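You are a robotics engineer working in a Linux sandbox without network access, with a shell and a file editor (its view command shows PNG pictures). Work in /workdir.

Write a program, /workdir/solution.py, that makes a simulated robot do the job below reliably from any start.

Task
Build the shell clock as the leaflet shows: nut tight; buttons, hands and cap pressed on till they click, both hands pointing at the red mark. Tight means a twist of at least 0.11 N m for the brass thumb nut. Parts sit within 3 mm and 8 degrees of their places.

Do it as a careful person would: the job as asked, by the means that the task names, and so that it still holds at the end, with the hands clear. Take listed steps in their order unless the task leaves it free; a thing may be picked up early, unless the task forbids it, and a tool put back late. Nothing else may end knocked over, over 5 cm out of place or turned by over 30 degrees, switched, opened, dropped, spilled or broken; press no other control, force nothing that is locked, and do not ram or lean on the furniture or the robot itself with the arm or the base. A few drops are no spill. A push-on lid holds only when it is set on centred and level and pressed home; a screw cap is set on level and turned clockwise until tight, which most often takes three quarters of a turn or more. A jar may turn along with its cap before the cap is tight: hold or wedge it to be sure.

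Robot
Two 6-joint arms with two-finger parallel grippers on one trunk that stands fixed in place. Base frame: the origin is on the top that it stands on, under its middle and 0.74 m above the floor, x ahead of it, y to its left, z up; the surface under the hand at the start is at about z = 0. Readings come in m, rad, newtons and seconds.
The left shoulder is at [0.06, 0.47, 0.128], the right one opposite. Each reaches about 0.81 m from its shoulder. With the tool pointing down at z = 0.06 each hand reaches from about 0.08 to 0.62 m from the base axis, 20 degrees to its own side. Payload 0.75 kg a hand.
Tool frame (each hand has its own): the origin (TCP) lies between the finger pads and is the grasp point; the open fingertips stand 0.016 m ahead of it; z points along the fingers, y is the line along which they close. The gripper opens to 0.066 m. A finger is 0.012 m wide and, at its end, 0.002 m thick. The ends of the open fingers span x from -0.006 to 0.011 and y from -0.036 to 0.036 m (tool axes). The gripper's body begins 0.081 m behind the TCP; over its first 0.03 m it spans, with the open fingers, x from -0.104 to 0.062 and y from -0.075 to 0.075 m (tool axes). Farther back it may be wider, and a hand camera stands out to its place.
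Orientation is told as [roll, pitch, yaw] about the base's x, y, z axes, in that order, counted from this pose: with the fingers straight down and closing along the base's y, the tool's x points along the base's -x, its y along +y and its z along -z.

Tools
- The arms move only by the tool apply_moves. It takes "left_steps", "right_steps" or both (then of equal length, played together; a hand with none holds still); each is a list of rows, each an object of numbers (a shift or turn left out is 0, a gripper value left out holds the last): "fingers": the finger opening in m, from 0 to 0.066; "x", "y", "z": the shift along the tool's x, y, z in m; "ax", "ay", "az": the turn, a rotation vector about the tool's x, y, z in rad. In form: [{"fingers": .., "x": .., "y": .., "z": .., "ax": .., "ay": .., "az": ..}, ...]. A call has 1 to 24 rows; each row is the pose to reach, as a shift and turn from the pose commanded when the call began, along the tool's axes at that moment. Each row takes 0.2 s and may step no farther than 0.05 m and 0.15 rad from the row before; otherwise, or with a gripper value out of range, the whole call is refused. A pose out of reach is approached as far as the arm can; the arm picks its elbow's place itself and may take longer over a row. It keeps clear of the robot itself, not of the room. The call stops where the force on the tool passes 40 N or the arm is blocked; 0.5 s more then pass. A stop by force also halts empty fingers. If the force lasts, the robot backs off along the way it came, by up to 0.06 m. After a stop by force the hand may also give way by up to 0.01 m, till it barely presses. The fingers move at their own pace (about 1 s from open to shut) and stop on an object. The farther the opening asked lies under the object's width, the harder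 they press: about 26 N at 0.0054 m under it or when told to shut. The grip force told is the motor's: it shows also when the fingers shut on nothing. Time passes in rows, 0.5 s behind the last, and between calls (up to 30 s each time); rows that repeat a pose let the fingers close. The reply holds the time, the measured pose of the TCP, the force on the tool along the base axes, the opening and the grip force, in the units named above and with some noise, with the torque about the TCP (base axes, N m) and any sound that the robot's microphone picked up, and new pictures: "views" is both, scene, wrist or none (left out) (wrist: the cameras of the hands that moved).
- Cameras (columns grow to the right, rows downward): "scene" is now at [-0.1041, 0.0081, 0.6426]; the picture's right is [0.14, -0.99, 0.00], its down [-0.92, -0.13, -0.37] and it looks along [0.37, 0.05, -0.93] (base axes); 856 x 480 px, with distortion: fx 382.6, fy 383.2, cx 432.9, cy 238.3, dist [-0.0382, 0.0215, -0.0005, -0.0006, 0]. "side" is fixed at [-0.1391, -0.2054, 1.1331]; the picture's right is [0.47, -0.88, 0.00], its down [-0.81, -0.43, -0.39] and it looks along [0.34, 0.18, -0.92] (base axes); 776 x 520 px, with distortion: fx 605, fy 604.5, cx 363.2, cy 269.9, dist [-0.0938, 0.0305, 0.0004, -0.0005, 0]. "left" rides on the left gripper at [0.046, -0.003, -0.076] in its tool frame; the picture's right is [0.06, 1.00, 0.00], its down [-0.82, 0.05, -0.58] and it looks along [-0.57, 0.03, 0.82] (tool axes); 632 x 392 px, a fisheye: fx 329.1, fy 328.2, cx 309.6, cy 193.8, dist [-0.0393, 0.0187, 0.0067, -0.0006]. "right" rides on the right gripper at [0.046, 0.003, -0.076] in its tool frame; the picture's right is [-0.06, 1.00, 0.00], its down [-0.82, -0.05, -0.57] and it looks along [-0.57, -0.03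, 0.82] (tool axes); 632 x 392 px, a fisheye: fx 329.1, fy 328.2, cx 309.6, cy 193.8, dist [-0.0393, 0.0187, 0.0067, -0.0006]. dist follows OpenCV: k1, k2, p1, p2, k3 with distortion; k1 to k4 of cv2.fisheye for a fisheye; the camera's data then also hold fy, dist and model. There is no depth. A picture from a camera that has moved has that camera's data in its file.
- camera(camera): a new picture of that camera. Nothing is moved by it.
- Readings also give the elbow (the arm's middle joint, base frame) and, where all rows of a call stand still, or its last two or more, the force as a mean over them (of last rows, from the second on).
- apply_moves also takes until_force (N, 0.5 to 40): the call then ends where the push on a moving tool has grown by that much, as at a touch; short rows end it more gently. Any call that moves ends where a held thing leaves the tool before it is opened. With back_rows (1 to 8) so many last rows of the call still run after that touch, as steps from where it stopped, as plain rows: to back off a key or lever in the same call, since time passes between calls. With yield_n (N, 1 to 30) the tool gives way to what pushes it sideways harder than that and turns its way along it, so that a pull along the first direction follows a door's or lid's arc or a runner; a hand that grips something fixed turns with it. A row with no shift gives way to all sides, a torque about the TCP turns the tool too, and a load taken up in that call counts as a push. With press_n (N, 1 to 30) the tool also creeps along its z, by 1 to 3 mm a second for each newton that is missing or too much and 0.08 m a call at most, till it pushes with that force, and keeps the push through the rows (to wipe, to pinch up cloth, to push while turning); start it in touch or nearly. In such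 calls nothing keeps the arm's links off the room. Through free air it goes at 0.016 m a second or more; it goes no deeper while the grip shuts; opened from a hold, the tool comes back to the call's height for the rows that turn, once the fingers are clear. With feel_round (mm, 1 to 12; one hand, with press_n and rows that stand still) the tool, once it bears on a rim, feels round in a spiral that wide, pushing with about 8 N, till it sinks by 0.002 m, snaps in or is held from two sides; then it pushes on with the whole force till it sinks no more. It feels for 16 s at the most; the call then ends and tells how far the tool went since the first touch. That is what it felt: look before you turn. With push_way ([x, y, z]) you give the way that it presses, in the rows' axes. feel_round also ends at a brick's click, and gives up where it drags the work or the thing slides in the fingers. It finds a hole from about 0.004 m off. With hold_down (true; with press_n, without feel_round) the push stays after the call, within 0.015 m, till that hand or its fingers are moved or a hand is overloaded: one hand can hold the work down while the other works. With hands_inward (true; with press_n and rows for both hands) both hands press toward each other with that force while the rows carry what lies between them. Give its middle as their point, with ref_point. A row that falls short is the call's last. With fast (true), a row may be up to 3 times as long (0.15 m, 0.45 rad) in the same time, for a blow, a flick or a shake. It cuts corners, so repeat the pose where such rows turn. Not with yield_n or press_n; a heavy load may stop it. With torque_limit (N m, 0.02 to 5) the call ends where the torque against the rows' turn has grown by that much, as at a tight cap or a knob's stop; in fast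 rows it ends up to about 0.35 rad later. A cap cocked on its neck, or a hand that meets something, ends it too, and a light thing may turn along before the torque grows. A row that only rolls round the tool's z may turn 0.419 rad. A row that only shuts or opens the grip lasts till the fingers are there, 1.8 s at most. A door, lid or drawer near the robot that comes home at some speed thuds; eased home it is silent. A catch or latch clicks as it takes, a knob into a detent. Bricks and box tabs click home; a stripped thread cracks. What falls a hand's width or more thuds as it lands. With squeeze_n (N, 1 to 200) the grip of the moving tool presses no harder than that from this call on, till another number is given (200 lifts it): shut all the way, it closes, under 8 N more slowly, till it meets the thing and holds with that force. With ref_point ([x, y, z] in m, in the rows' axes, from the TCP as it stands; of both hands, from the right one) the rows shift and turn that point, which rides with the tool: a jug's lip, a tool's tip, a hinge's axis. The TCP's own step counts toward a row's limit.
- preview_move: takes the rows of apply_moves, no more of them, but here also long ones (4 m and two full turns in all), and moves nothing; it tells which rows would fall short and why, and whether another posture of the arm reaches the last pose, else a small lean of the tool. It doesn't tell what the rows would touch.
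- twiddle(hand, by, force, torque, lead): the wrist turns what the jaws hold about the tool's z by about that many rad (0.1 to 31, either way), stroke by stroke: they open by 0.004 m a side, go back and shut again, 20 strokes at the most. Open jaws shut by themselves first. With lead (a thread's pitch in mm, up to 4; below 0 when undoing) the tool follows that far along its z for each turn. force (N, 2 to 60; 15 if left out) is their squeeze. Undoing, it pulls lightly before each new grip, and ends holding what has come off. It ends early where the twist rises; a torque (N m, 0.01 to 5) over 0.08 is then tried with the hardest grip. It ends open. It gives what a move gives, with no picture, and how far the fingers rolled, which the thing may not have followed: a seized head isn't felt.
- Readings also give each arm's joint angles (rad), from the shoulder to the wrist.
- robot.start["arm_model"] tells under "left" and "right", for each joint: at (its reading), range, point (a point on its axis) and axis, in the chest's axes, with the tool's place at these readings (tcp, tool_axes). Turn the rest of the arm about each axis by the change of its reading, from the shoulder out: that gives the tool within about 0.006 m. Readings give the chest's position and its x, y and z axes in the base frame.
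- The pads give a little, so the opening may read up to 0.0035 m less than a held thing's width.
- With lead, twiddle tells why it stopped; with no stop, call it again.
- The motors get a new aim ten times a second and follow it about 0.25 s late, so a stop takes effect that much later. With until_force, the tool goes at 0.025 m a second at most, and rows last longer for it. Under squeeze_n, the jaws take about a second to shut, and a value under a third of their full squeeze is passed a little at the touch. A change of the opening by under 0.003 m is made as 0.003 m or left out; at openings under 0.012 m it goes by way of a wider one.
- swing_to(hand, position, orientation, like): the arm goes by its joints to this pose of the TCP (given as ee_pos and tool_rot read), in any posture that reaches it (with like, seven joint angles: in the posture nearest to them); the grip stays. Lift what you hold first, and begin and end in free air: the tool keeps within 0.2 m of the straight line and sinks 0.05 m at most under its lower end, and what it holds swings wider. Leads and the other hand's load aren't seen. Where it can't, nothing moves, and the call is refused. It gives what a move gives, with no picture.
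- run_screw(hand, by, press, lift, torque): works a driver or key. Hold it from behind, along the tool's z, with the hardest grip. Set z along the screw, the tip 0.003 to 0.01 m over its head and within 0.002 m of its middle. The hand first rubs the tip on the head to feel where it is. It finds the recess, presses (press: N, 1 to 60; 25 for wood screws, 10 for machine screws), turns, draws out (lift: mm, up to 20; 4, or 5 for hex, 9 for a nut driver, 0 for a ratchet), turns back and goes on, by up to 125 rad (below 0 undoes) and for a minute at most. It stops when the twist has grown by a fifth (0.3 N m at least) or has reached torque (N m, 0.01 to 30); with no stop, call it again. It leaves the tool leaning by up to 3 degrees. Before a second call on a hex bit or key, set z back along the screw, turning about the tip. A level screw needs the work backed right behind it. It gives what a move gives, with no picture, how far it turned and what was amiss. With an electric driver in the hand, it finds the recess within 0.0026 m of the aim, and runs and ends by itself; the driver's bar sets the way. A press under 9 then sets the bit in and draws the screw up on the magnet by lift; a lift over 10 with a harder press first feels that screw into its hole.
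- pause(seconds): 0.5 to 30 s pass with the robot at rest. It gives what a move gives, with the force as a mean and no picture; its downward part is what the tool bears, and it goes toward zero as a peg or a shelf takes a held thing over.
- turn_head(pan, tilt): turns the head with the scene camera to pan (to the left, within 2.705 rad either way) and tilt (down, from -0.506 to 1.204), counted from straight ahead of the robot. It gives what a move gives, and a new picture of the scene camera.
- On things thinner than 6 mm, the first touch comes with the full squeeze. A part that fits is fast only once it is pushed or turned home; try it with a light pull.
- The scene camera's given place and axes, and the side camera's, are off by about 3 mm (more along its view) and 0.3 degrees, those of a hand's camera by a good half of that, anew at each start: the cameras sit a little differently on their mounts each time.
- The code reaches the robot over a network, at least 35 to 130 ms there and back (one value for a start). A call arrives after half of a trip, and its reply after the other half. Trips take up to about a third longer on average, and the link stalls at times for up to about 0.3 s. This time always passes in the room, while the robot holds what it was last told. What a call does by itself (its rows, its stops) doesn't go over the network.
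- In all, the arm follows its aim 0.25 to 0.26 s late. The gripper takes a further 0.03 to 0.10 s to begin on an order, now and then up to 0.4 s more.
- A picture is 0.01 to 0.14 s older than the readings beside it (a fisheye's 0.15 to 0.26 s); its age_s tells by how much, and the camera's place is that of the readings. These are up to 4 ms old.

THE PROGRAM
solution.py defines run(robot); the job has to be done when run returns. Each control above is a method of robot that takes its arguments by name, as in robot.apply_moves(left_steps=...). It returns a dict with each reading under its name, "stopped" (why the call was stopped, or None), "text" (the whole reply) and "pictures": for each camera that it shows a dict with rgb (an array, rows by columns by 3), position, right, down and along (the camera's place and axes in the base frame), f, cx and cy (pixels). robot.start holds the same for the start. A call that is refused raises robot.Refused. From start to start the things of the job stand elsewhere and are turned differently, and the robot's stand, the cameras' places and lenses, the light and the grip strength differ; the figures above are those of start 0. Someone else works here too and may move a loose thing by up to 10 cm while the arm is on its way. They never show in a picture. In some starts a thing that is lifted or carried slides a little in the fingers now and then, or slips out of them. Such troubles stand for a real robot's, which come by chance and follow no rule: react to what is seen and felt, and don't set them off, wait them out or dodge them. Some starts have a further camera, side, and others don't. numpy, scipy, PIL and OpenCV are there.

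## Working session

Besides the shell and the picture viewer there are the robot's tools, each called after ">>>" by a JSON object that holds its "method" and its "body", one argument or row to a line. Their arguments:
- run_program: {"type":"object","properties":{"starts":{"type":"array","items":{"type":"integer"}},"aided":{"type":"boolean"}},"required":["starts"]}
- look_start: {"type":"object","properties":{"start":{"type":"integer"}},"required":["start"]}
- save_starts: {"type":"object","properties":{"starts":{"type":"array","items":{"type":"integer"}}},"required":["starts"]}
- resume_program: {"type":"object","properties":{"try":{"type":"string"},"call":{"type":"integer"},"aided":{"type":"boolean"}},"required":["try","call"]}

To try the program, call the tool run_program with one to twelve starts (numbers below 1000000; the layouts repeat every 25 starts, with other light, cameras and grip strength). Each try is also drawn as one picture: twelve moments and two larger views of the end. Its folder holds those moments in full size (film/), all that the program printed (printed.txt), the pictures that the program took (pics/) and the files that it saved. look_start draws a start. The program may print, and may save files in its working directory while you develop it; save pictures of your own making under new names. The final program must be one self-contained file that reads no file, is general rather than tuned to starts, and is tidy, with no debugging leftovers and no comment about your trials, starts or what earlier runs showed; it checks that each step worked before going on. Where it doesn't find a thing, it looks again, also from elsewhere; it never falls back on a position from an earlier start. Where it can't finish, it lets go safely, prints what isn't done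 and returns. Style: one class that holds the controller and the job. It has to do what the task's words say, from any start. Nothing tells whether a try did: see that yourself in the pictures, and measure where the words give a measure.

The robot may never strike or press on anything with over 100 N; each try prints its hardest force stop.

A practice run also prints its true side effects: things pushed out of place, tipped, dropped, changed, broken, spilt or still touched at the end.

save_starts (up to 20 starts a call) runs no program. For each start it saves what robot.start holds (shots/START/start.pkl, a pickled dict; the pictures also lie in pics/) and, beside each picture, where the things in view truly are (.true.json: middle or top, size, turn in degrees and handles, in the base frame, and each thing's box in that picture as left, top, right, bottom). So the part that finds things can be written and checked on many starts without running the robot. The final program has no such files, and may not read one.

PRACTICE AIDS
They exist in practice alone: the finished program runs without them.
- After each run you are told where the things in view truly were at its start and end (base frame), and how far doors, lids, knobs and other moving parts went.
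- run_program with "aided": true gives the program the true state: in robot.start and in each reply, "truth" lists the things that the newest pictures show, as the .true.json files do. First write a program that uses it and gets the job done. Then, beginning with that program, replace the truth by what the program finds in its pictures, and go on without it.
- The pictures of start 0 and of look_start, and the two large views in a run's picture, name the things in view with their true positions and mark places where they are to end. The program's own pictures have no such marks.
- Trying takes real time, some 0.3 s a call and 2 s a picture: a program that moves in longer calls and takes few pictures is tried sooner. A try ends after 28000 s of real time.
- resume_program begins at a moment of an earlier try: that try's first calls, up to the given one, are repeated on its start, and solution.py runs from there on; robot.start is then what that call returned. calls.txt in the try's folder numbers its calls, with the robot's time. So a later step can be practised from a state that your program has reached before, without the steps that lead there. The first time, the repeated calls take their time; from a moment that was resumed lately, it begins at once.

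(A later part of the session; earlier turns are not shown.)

```bash
cd /workdir; ls src dev runs; cat src/a_head.py src/b_geom.py
```

```text
dev:
__pycache__
base.py
build.py
cam.py
clock.py
e1.py
e2.py
f1.py
f2.py
f3.py
f4.py
f5.py
fit0.py
h2.py
k1.py
kin.py
ld.py
r1.py
s1.py
t1.pkl
t1.py
t2.py
t3.py
v1.py
v2.py
v3.py

runs:
002_start2
004_start2
005_start2
005_start4
006_start2
007_start1
008_start2
008_start27

src:
a_head.py
b_geom.py
c_vision.py
d_top.py
e_ctrl.py
"""Build the shell clock of the leaflet with a two-armed robot.

The head camera finds the mat, the clock face and the loose parts. The hand cameras fit
outline models to them, to the held part and to the fingers, and a Kalman filter learns
the arms' joint offsets from every sight of the face. Each part is picked with the tool
leaning only as far as the reach demands, and is passed over the table to the other arm
where one arm cannot do both ends.
"""
from collections import namedtuple
from types import SimpleNamespace

import cv2
import numpy as np
from numpy.linalg import inv, norm
from scipy import ndimage
from scipy.optimize import linear_sum_assignment

# ---------------------------------------------------------------- the kit (metres)

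MAT_TOP = 0.012
FACE_TOP = 0.042
FACE_RADIUS = 0.115
PEG_CIRCLE = 0.089
PEG_RADIUS = 0.0029
PEG_HEIGHT = 0.0065
SPINDLE_HEIGHT = 0.045
STAND_HEIGHT = 0.008
LEAFLET_WIDTH = 0.42
LEAFLET_GAP = 0.012
LEAFLET_LEAN = 0.48

# wall: height of the side that is gripped; colour: as a multiple of the mat's.
Kind = namedtuple('Kind', 'radius wall height hole blade colour')
KINDS = {
    'starfish': Kind(0.016, 0.010, 0.013, 0, 0, (1.90, 1.15, 0.55)),
    'scallop': Kind(0.016, 0.010, 0.016, 0, 0, (1.90, 1.25, 1.28)),
    'cockle': Kind(0.016, 0.010, 0.018, 0, 0, (1.95, 1.82, 1.70)),
    'sea glass': Kind(0.016, 0.010, 0.017, 0, 0, (0.55, 1.05, 0.95)),
    'washer': Kind(0.014, 0.004, 0.004, 0.0045, 0, (1.55, 1.15, 0.78)),
    'sand dollar': Kind(0.027, 0.007, 0.007, 0.0045, 0, (1.90, 1.82, 1.70)),
    'nut': Kind(0.0124, 0.008, 0.008, 0.004, 0, (1.75, 1.50, 0.80)),
    'hour hand': Kind(0.007, 0.007, 0.007, 0.003, 0.050, (0.40, 0.50, 0.95)),
    'minute hand': Kind(0.007, 0.007, 0.007, 0.002, 0.072, (1.65, 0.70, 0.60)),
    'cap': Kind(0.007, 0.008, 0.013, 0, 0, (1.90, 1.82, 1.75)),
}
BUTTONS = ('starfish', 'scallop', 'cockle', 'sea glass')

# The leaflet's steps: a part and the hour of its peg, or None for the spindle.
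STEPS = (
    [('starfish', 12)]
    + [('scallop', hour) for hour in (3, 6, 9)]
    + [('cockle', hour) for hour in (1, 5, 7, 11)]
    + [('sea glass', hour) for hour in (2, 4, 8, 10)]
    + [(kind, None) for kind in ('washer', 'sand dollar', 'nut', 'hour hand', 'minute hand', 'cap')]
)

# ---------------------------------------------------------------- the robot

JOINTS = [0, 1, 3, 4, 5, 6]
STIFFNESS = np.array([100, 270, 300, 52, 82, 15.0])         # N m per rad
SHAKE = np.array([5.5, 12, -11, 13, 3, 7]) / 1000           # rad that free a joint's friction
SAG = np.array([0, 0.04, 0.04, 0, 0, 0])                    # rad per metre of lever
FULL_OPENING = 0.066
PAD = np.array([0.0033, 0, 0.016])                          # middle of the fingertips' edge
# A finger's silhouette as its camera sees it, y counted outward from the pad.
FINGER = np.array([[20.3, 18.4, -35.6], [8.3, 2.5, 16], [8.7, -0.2, 16], [-1.3, -0.2, 16],
                   [-3.5, -0.2, 3.6], [-6.4, -0.2, -13.7], [-13.2, -0.2, -54]]) / 1000

PARK = (0.30, 0.47, 0.22)
CRUISE = 0.135                                              # height of the TCP between places
MAST = (-0.01, 0, 0.05, 0.6)                                # upright cylinders: x, y, radius, top
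EASY_TILTS = np.radians([0, 5, 10, 15, 20])
HARD_TILTS = np.radians([25, 30, 35])


# ---------------------------------------------------------------- geometry

def frame(position=(0, 0, 0), turn=(0, 0, 0)):
    """The 4 x 4 pose with this position and rotation vector."""
    pose = np.eye(4)
    pose[:3, :3] = cv2.Rodrigues(np.array(turn, float))[0]
    pose[:3, 3] = position
    return pose


def frame_of_axes(position, axes):
    """The pose whose x, y and z axes are nearest to the three given ones."""
    left, _, right = np.linalg.svd(np.array(axes, float).T)
    pose = frame(position)
    pose[:3, :3] = left @ right
    return pose


def twist(pose):
    """Position and rotation vector of a pose, as six numbers."""
    turn = pose[:3, :3]
    axis = np.array([turn[2, 1] - turn[1, 2], turn[0, 2] - turn[2, 0], turn[1, 0] - turn[0, 1]])
    angle = np.arctan2(norm(axis), np.trace(turn) - 1)
    return np.r_[pose[:3, 3], axis * angle / max(norm(axis), 1e-12)]


def apply(pose, points):
    return np.asarray(points, float) @ pose[:3, :3].T + pose[:3, 3]


def level(x, y, z, heading=0.0):
    return frame((x, y, z), (0, 0, heading))


def raised(pose, height):
    return frame((0, 0, height)) @ pose


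def heading_of(vector):
    return np.arctan2(vector[1], vector[0])


def slant_of(pose):
    """The angle between a pose's z axis and the vertical."""
    return np.arccos(np.clip(pose[2, 2], -1, 1))


def wrap(angle):
    return (angle + np.pi) % (2 * np.pi) - np.pi


def spread_of(*deviations):
    return np.diag(np.square(np.hstack(deviations)))


DOWN = np.diag([-1.0, 1, -1, 1])


def tool_frame(position, rotation):
    """The pose that a reading's position and [roll, pitch, yaw] tell."""
    roll, pitch, yaw = rotation
    return frame(position, (0, 0, yaw)) @ frame(turn=(0, pitch, 0)) @ frame(turn=(roll, 0, 0)) @ DOWN


def grasp(kind, tilt, tips):
    """The tool's pose in a part's frame, leaning along its x, the lower corner of the tips so high."""
    middle = max(KINDS[kind].wall / 2, tips + 0.002)
    overlap = (middle - tips - 0.005 * abs(np.sin(tilt))) / np.cos(tilt)
    return frame((0, 0, middle), (0, -tilt, 0)) @ DOWN @ frame(np.array([0, 0, overlap]) - PAD)


def forward(chain, angles):
    """The tool's pose and Jacobian at these joint angles."""
    pose, axes, points = np.eye(4), [], []
    for axis, point, angle in zip(chain.axes, chain.points, angles - chain.angles):
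        axes.append(pose[:3, :3] @ axis)
        points.append(apply(pose, point))
        joint = frame(turn=axis * angle)
        joint[:3, 3] = point - joint[:3, :3] @ point
        pose = pose @ joint
    pose = pose @ chain.tool
    return pose, np.vstack([np.cross(axes, pose[:3, 3] - np.array(points)).T, np.array(axes).T])


def inverse(chain, pose, angles=None):
    """Joint angles for a pose, near the given ones or else with the elbow up; None if there are none."""
    if angles is None:
        wrist = apply(pose, (0, 0, -chain.hand_length)) - chain.shoulder
        if norm(wrist) > chain.length - 0.001:
            return None
        bearing = heading_of(wrist)
        bend = 2 * np.arccos(norm(wrist) / chain.length)
        shoulder = np.pi / 2 - np.arctan2(wrist[2], norm(wrist[:2])) - bend / 2
        roll = wrap(heading_of([pose[1, 1], -pose[0, 1]]) - bearing)
        angles = [-bearing, shoulder, bend, 0, np.pi - shoulder - bend, roll]
    angles = np.array(angles, float)
    for _ in range(25):
        reached, jacobian = forward(chain, angles)
        miss = np.r_[pose[:3, 3] - reached[:3, 3], twist(pose @ inv(reached))[3:]]
        if norm(miss) < 1e-6:
            return angles
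        step = np.linalg.solve(jacobian.T @ jacobian + 1e-6 * np.eye(6), jacobian.T @ miss)
        angles += step / max(1, 2 * np.abs(step).max())
    return None
```

```bash
cd /workdir; cat src/c_vision.py src/d_top.py
```

```text
# ---------------------------------------------------------------- outlines
# An outline is an array of points on a thing's visible edges, each with the edge's direction.

def circle_edge(x, y, z, radius, count):
    angle = np.arange(count) * 2 * np.pi / count
    cos, sin = np.cos(angle), np.sin(angle)
    return np.c_[x + radius * cos, y + radius * sin, z + 0 * cos, -sin, cos, 0 * cos]


def straight_edges(corners, spacing):
    edges = []
    for start, end in zip(corners[:-1], corners[1:]):
        count = max(1, int(norm(end - start) / spacing))
        edges += [np.r_[start + (end - start) * (i + 0.5) / count, end - start] for i in range(count)]
    return np.array(edges)


def cylinder_edge(eye, x, y, foot, top, radius, count):
    """The silhouette of an upright cylinder: near side of the foot, far side of the top, flanks."""
    edge = circle_edge(x, y, top, radius, count)
    toward = eye[:2] - (x, y)
    edge[(edge[:, :2] - (x, y)) @ toward > radius ** 2, 2] = foot
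    if norm(toward) * (top - foot) > 0.003 * abs(eye[2] - foot) and norm(toward) > 1.5 * radius:
        for side in (-1, 1):
            angle = heading_of(toward) + side * np.arccos(radius / norm(toward))
            flank = np.array([[x + radius * np.cos(angle), y + radius * np.sin(angle), z] for z in (foot, top)])
            edge = np.vstack([edge, straight_edges(flank, 0.002)])
    return edge


def part_outline(kind, eye):
    part = KINDS[kind]
    edges = [cylinder_edge(eye, 0, 0, 0, part.wall, part.radius, 56)]
    if part.hole:
        edges.append(circle_edge(0, 0, part.height, part.hole, 16))
    if part.blade:
        for side in (-1, 1):
            edges.append(straight_edges(np.array([[0.009, side * 0.002, 0.001],
                                                  [0.7 * part.blade, side * 0.004, 0.001],
                                                  [part.blade, 0, 0.001]]), 0.002))
    return np.vstack(edges)


def peg_place(hour):
    """A peg's x and y in the face's frame, whose x points at the red mark."""
    return PEG_CIRCLE * np.cos(hour * np.pi / 6), -PEG_CIRCLE * np.sin(hour * np.pi / 6)


def face_outline(done, eye):
    """The rim, the pegs and the spindle, with the parts that are on them."""
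    edges = [circle_edge(0, 0, 0, FACE_RADIUS, 180)]
    taken = {hour: kind for kind, hour in done}
    for hour in range(1, 13):
        if hour in taken:
            button = KINDS[taken[hour]]
            edges.append(cylinder_edge(eye, *peg_place(hour), 0, button.wall, button.radius, 24))
        else:
            edges.append(cylinder_edge(eye, *peg_place(hour), 0, PEG_HEIGHT, PEG_RADIUS, 12))
    return np.vstack(edges)


def finger_corners(opening, side):
    return (FINGER + (0, opening / 2, 0)) * (1, side, 1)


def finger_outline(opening):
    return np.vstack([straight_edges(finger_corners(opening, side), 0.0015) for side in (-1, 1)])


# ---------------------------------------------------------------- pictures

def project(lens, points):
    """The pixels of points that are given in the camera's frame."""
    x, y, z = np.moveaxis(points, -1, 0)
    k = lens['dist']
    if lens['model'] == 'fisheye':
        radius = np.hypot(x, y) + 1e-12
        angle = np.minimum(np.arctan2(radius, z), 1.5)
        scale = angle * np.polyval([k[3], k[2], k[1], k[0], 1], angle ** 2) / radius
        x, y = x * scale, y * scale
    else:
        x, y = x / np.maximum(z, 1e-3), y / np.maximum(z, 1e-3)
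        square = np.minimum(x * x + y * y, 4)
        scale = np.polyval([k[4], k[1], k[0], 1], square)
        x, y = (x * scale + 2 * k[2] * x * y + k[3] * (square + 2 * x * x),
                y * scale + k[2] * (square + 2 * y * y) + 2 * k[3] * x * y)
    return np.stack([x * lens['f'] + lens['cx'], y * lens['fy'] + lens['cy']], -1)


def camera_frame(picture):
    return frame_of_axes(picture['position'], [picture[axis] for axis in ('right', 'down', 'along')])


def sample(image, pixels):
    """The image's values at an array of pixels; zero outside it."""
    flat = np.float32(pixels).reshape(-1, pixels.shape[-2], 2)
    values = cv2.remap(image, flat, None, cv2.INTER_LINEAR)
    return values.reshape(pixels.shape[:-1] + image.shape[2:])


def lab_of(rgb):
    return cv2.cvtColor(np.float32(np.clip(rgb, 0, 255)) / 255, cv2.COLOR_RGB2Lab) * np.float32([1, 1.3, 1.3])


def gradients(rgb):
    lab = cv2.GaussianBlur(lab_of(rgb), (0, 0), 0.8)
    return [cv2.Sobel(lab, cv2.CV_32F, dx, 1 - dx, ksize=3, scale=1 / 8) for dx in (1, 0)]


def edge_maps(slopes, count, full):
    """For so many directions, how clearly (0 to 1) an edge runs across each at every pixel."""
    across, down = slopes
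    xx, xy, yy = (across * across).sum(2), (across * down).sum(2), (down * down).sum(2)
    total = xx + yy + 1e-6
    strength = np.minimum(np.sqrt(total) / full, 1)
    angles = np.arange(count) * np.pi / count
    return np.float32([strength * ((xx * c * c + 2 * xy * c * s + yy * s * s) / total) ** 2
                       for c, s in zip(np.cos(angles), np.sin(angles))])


def make_view(picture, pose, clear):
    """A picture made ready for fitting: its camera's pose, and the pixels that nothing hides."""
    slopes = gradients(picture['rgb'])
    coarse = np.array([cv2.GaussianBlur(cv2.dilate(edges, np.ones((3, 3))), (0, 0), 1.5)
                       for edges in edge_maps(slopes, 8, 4)])
    return SimpleNamespace(lens=picture, rgb=picture['rgb'], pose=pose, clear=clear, slopes=slopes, coarse=coarse)


def sight_lines(view, outline, pose):
    """The outline's visible pixels, their normals, and how they move as the pose takes a small step."""
    edge = outline(inv(pose)[:3, 3])
    pixels = project(view.lens, apply(pose, edge[:, :3]))
    seen = sample(view.clear, pixels) > 0.99 if len(edge) else []
    edge, pixels = edge[seen], pixels[seen]
    steps = [edge[:, 3:]] + list(np.eye(3)) + [np.cross(axis, edge[:, :3]) for axis in np.eye(3)]
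    moves = [(project(view.lens, apply(pose, edge[:, :3] + 1e-6 * step)) - pixels) / 1e-6 for step in steps]
    normals = moves[0][:, ::-1] * (1, -1) / (norm(moves[0], axis=1, keepdims=True) + 1e-9)
    return pixels, normals, np.stack(moves[1:], -1)


def nearest_edges(view, pixels, normals, reach):
    """For each pixel, how far along its normal the likeliest edge lies, and how far to trust it."""
    offsets = np.arange(-reach, reach + 0.01, 0.5)
    line = pixels[:, None] + normals[:, None] * offsets[:, None]
    slope = sum(sample(view.slopes[i], line) * normals[:, i, None, None] for i in (0, 1))
    strength = norm(slope, axis=2) * (sample(view.clear, line) > 0.99)
    before, at, after = strength[:, :-2], strength[:, 1:-1], strength[:, 2:]
    peaks = (at >= before) & (at > after) & (before > 0) & (after > 0)
    merit = peaks * (np.minimum(at, 8) + 0.1 * at) * np.exp(-0.85 * (offsets[1:-1] / reach) ** 2)
    rows, best = np.arange(len(pixels)), merit.argmax(1)
    before, at, after = before[rows, best], at[rows, best], after[rows, best]
    shift = 0.25 * (before - after) / np.minimum(before - 2 * at + after, -1e-6)
    return offsets[best + 1] + np.clip(shift, -0.5, 0.5), np.clip((at - 1) / 2, 0, 1) * peaks[rows, best]


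def refine(view, outline, expected, spread, step, reaches):
    """Pull an outline onto the picture's edges, starting one step from its expected pose."""
    prior = inv(spread)
    for reach in reaches:
        pixels, normals, moves = sight_lines(view, outline, expected @ frame(step[:3], step[3:]))
        if len(pixels) < 12:
            return SimpleNamespace(score=0, merit=-np.inf)
        offsets, trust = nearest_edges(view, pixels, normals, reach)
        slopes = np.einsum('ni,nij->nj', normals, moves)
        misses = offsets
        for _ in range(4):
            weights = 2 * trust / (1 + (4 * misses / reach) ** 2)
            information = slopes.T @ (slopes * weights[:, None]) + prior
            change = np.linalg.solve(information, slopes.T @ (weights * offsets) - prior @ step)
            misses = offsets - slopes @ change
        step = step + change
    score = np.sum(trust * np.exp(-misses ** 2 / 2)) / max(len(pixels), 24)
    return SimpleNamespace(pose=expected @ frame(step[:3], step[3:]), step=step, spread=inv(information),
                           score=score, merit=score - 0.004 * step @ prior @ step, count=len(pixels))


def fit(view, outline, expected, spread):
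    """The pose, in the camera's frame, at which an outline lies best on the picture's edges.

    The spread is the covariance of a step, in the thing's own frame, from the expected pose.
    The result's score is the share of the visible outline that found an edge.
    """
    pixels, normals, moves = sight_lines(view, outline, expected)
    if len(pixels) < 12:
        return SimpleNamespace(score=0, merit=-np.inf)
    steps = 1.3 * np.random.default_rng(0).normal(size=(3000, 6)) @ np.linalg.cholesky(spread).T
    every = 1 + len(pixels) // 120
    shifts = np.einsum('nij,kj->kni', moves[::every], steps)
    places = np.clip(np.int32(np.rint(pixels[::every] + shifts)), 0, np.array(view.clear.shape[::-1]) - 1)
    columns, rows = places[..., 0], places[..., 1]
    directions = np.int32(np.rint(heading_of(normals[::every].T) * 8 / np.pi)) % 8
    merits = (view.coarse[directions, rows, columns] * view.clear[rows, columns]).mean(1)
    starts = [np.zeros(6)]
    for _ in range(5):
        best = merits.argmax()
        starts.append(steps[best])
        merits[norm(shifts - shifts[best], axis=2).mean(1) < 4] = -1
    fits = [refine(view, outline, expected, spread, start, (8, 6, 4, 3, 3)) for start in starts]
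    return max(fits, key=lambda found: found.merit)


def finger_mask(lens, mount, opening):
    """One where a hand camera looks past its fingers, zero elsewhere."""
    height, width = lens['rgb'].shape[:2]
    columns, rows = np.meshgrid(np.arange(width) - lens['cx'], np.arange(height) - lens['cy'])
    clear = np.float32(np.hypot(columns, rows) < 1.04 * lens['f'])
    for side, border in ((-1, 0), (1, width)):
        corners = finger_corners(opening, side)
        edge = project(lens, apply(inv(mount), straight_edges(corners, 0.001)[:, :3]))
        shape = np.vstack([[[border, edge[0, 1] - 6]], edge, [[edge[-1, 0], height], [border, height]]])
        cv2.fillPoly(clear, [np.int32(np.rint(shape))], 0)
    return cv2.erode(clear, np.ones((7, 7)), borderValue=0)


# ---------------------------------------------------------------- the table from above

MAP_STEP = 0.002


def top_view(view, height):
    """The picture redrawn as a map of the level plane at this height."""
    x, y = np.meshgrid(np.arange(-0.08, 0.62, MAP_STEP), np.arange(-0.66, 0.66, MAP_STEP), indexing='ij')
    pixels = project(view.lens, apply(inv(view.pose), np.dstack([x, y, 0 * x + height])))
    rgb, seen = sample(view.rgb, pixels), sample(view.clear, pixels) > 0.99
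    return SimpleNamespace(x=x, y=y, rgb=np.float32(rgb), seen=seen, edges=edge_maps(gradients(rgb), 12, 4) * seen)


def ring_scores(plan, radius):
    """For each place on the map, the share of a circle around it that lies on an edge."""
    total = 0
    for k in range(24):
        shift = -radius / MAP_STEP * np.array([np.cos(k * np.pi / 12), np.sin(k * np.pi / 12)])
        total = total + cv2.warpAffine(plan.edges[k % 12], np.c_[np.eye(2), shift], plan.x.shape[::-1])
    return total / 24


def distances(plan, place):
    return np.hypot(plan.x - place[0], plan.y - place[1])


def find_face(view):
    """The face's x, y and the heading of its red mark, which lies opposite the painted sea."""
    plan = top_view(view, FACE_TOP)
    scores = ring_scores(plan, FACE_RADIUS)
    best = scores.argmax()
    if scores.flat[best] < 0.7:
        return None
    x, y = plan.x.flat[best], plan.y.flat[best]
    away = distances(plan, (x, y))
    blue = (plan.rgb[..., 2] - plan.rgb[..., 0]) / (plan.rgb[..., 2] + 1)
    inside = (away < PEG_CIRCLE - 0.02) & (away > 0.03) & plan.seen
    sea = np.clip(blue - np.percentile(blue[inside], 40) - 0.06, 0, 0.15) * inside
    if sea.sum() < 5:
        return None
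    return np.array([x, y, np.arctan2(np.sum(sea * (y - plan.y)), np.sum(sea * (x - plan.x)))])


def find_mat(view, face):
    """The mat's lowest and highest x and y: the grey-blue patch that the face stands on."""
    plan = top_view(view, MAT_TOP)
    away = distances(plan, face)
    rgb = cv2.GaussianBlur(plan.rgb, (0, 0), 0.7) + 1
    around = (away > FACE_RADIUS + 0.01) & (away < FACE_RADIUS + 0.05) & (rgb[..., 2] > 0.85 * rgb[..., 0])
    if not around.any():
        return None
    ratio = np.log(rgb / np.median(rgb[around], 0))
    alike = (np.ptp(ratio, axis=2) < 0.13) & (ratio.mean(2) < 0.3) & (ratio.mean(2) > -0.6)
    patches = ndimage.label(ndimage.binary_opening(alike, np.ones((5, 5))))[0]
    shares = np.bincount(patches[around], minlength=2)[1:] / around.sum()
    mat = np.isin(patches, 1 + np.flatnonzero(shares > 0.1)) | (away < FACE_RADIUS)
    rows = plan.x[mat.sum(1) > 0.45 * mat.sum(1).max(), 0]
    columns = plan.y[0, mat.sum(0) > 0.25 * mat.sum(0).max()]
    border = 0.006
    return np.array([[rows[0] - border, columns[0] - border], [rows[-1] + border, columns[-1] + border]])


def colours_at(view, points):
    """The colours of points in the base frame, and which of them are seen."""
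    pixels = project(view.lens, apply(inv(view.pose), points))
    return np.float32(sample(view.rgb, pixels)), sample(view.clear, pixels) > 0.99


def find_leaflet(view, mat):
    """The y of the middle of the leaflet: the palest stretch behind the mat."""
    ys = np.arange(-0.7, 0.7, 0.005)
    rows = np.array([[(mat[1, 0] + LEAFLET_GAP + LEAFLET_LEAN * z, y, z) for y in ys] for z in np.linspace(0.01, 0.08, 8)])
    colours, _ = colours_at(view, rows)
    paleness = ndimage.uniform_filter1d(colours.min(2).mean(0), int(LEAFLET_WIDTH / 0.005))
    return ys[np.argmax(paleness * (np.abs(ys - mat[:, 1].mean()) < 0.2))]


def colour_misses(colours, kind, grey):
    """How far each colour is from a kind's, under whatever likely light suits it best."""
    gains = np.geomspace(0.5 if kind == 'nut' else 0.7, 1.5, 12)
    lit = lab_of(gains[None, :, None] * grey * KINDS[kind].colour)
    return norm(lab_of(colours.reshape(-1, 1, 3)) - lit, axis=2).min(1).reshape(colours.shape[:-1])


def look_of(view, kind, pose, grey):
    """How far the part at this pose is from its kind's colour, and the way that its blade points."""
    part = KINDS[kind]
    if part.blade:
        rays = np.array([circle_edge(0, 0, 0.002, radius, 120)[:, :3]
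                         for radius in part.blade * np.linspace(0.35, 0.75, 8)])
        colours, seen = colours_at(view, apply(pose, rays))
        misses = np.where(seen, np.minimum(colour_misses(colours, kind, grey), 50), 35).mean(0)
        misses = ndimage.gaussian_filter1d(misses, 1.5, mode='wrap')
        return 0.7 * misses.min(), misses.argmin() * 2 * np.pi / 120
    radii = np.linspace(part.hole + 0.002 if part.hole else 0, (0.75 if part.hole else 0.5) * part.radius, 4)
    colours, seen = colours_at(view, apply(pose, np.vstack([circle_edge(0, 0, 0.8 * part.height, radius, 12)[:, :3]
                                                           for radius in radii])))
    if not seen.any():
        return np.inf, 0.0
    return float(colour_misses(colours[seen].mean(0), kind, grey)), 0.0


def find_parts(view, wanted, allowed, grey):
    """Match the wanted parts to the round things on the map, by their size, hole and colour.

    Round things that match no part are listed too, with no kind.
    """
    height = MAT_TOP + 0.009
    plan = top_view(view, height)
    rings = {radius: ring_scores(plan, radius) for radius in {part.radius for part in KINDS.values()}}
    free = allowed(plan.x, plan.y) & plan.seen
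    light = plan.rgb.mean(2)
    holes = np.clip(5 * (1 - ndimage.minimum_filter(light, 3) / (cv2.blur(light, (9, 9)) + 1)), 0, 1)
    things, others = [], []
    for smallest, largest in ((0.02, 0.03), (0.01, 0.02), (0, 0.01)):
        kinds = [kind for kind in wanted if smallest < KINDS[kind].radius < largest]
        scores = np.max([ring for radius, ring in rings.items() if smallest < radius < largest], 0)
        peaks = np.argwhere((scores == ndimage.maximum_filter(scores, 9)) & (scores > 0.52) & free)
        spots = [SimpleNamespace(place=np.array([plan.x[i, j], plan.y[i, j]]), cell=(i, j)) for i, j in peaks]
        costs = np.full((len(kinds), len(spots) + len(kinds)), 4.0)
        headings = np.zeros(costs.shape)
        for row, kind in enumerate(kinds):
            part = KINDS[kind]
            for column, spot in enumerate(spots):
                miss, headings[row, column] = look_of(view, kind, level(*spot.place, height - 0.6 * part.height), grey)
                costs[row, column] = (miss / 10 + 4 * (1 - rings[part.radius][spot.cell])
                                      + (not part.blade) * abs(holes[spot.cell] - (part.hole > 0)))
        for row, column in zip(*linear_sum_assignment(costs)):
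            if column < len(spots):
                radius = KINDS[kinds[row]].radius
                things.append(SimpleNamespace(kind=kinds[row], place=spots[column].place, radius=radius,
                                              heading=headings[row, column], doubt=costs[row, column]))
                free &= distances(plan, spots[column].place) > radius + 0.004
        others += [(spot, 0.8 * largest) for spot in spots if scores[spot.cell] > 0.75]
    return things + [SimpleNamespace(kind=None, place=spot.place, radius=radius, heading=0.0, doubt=np.inf)
                     for spot, radius in others if free[spot.cell]]
```

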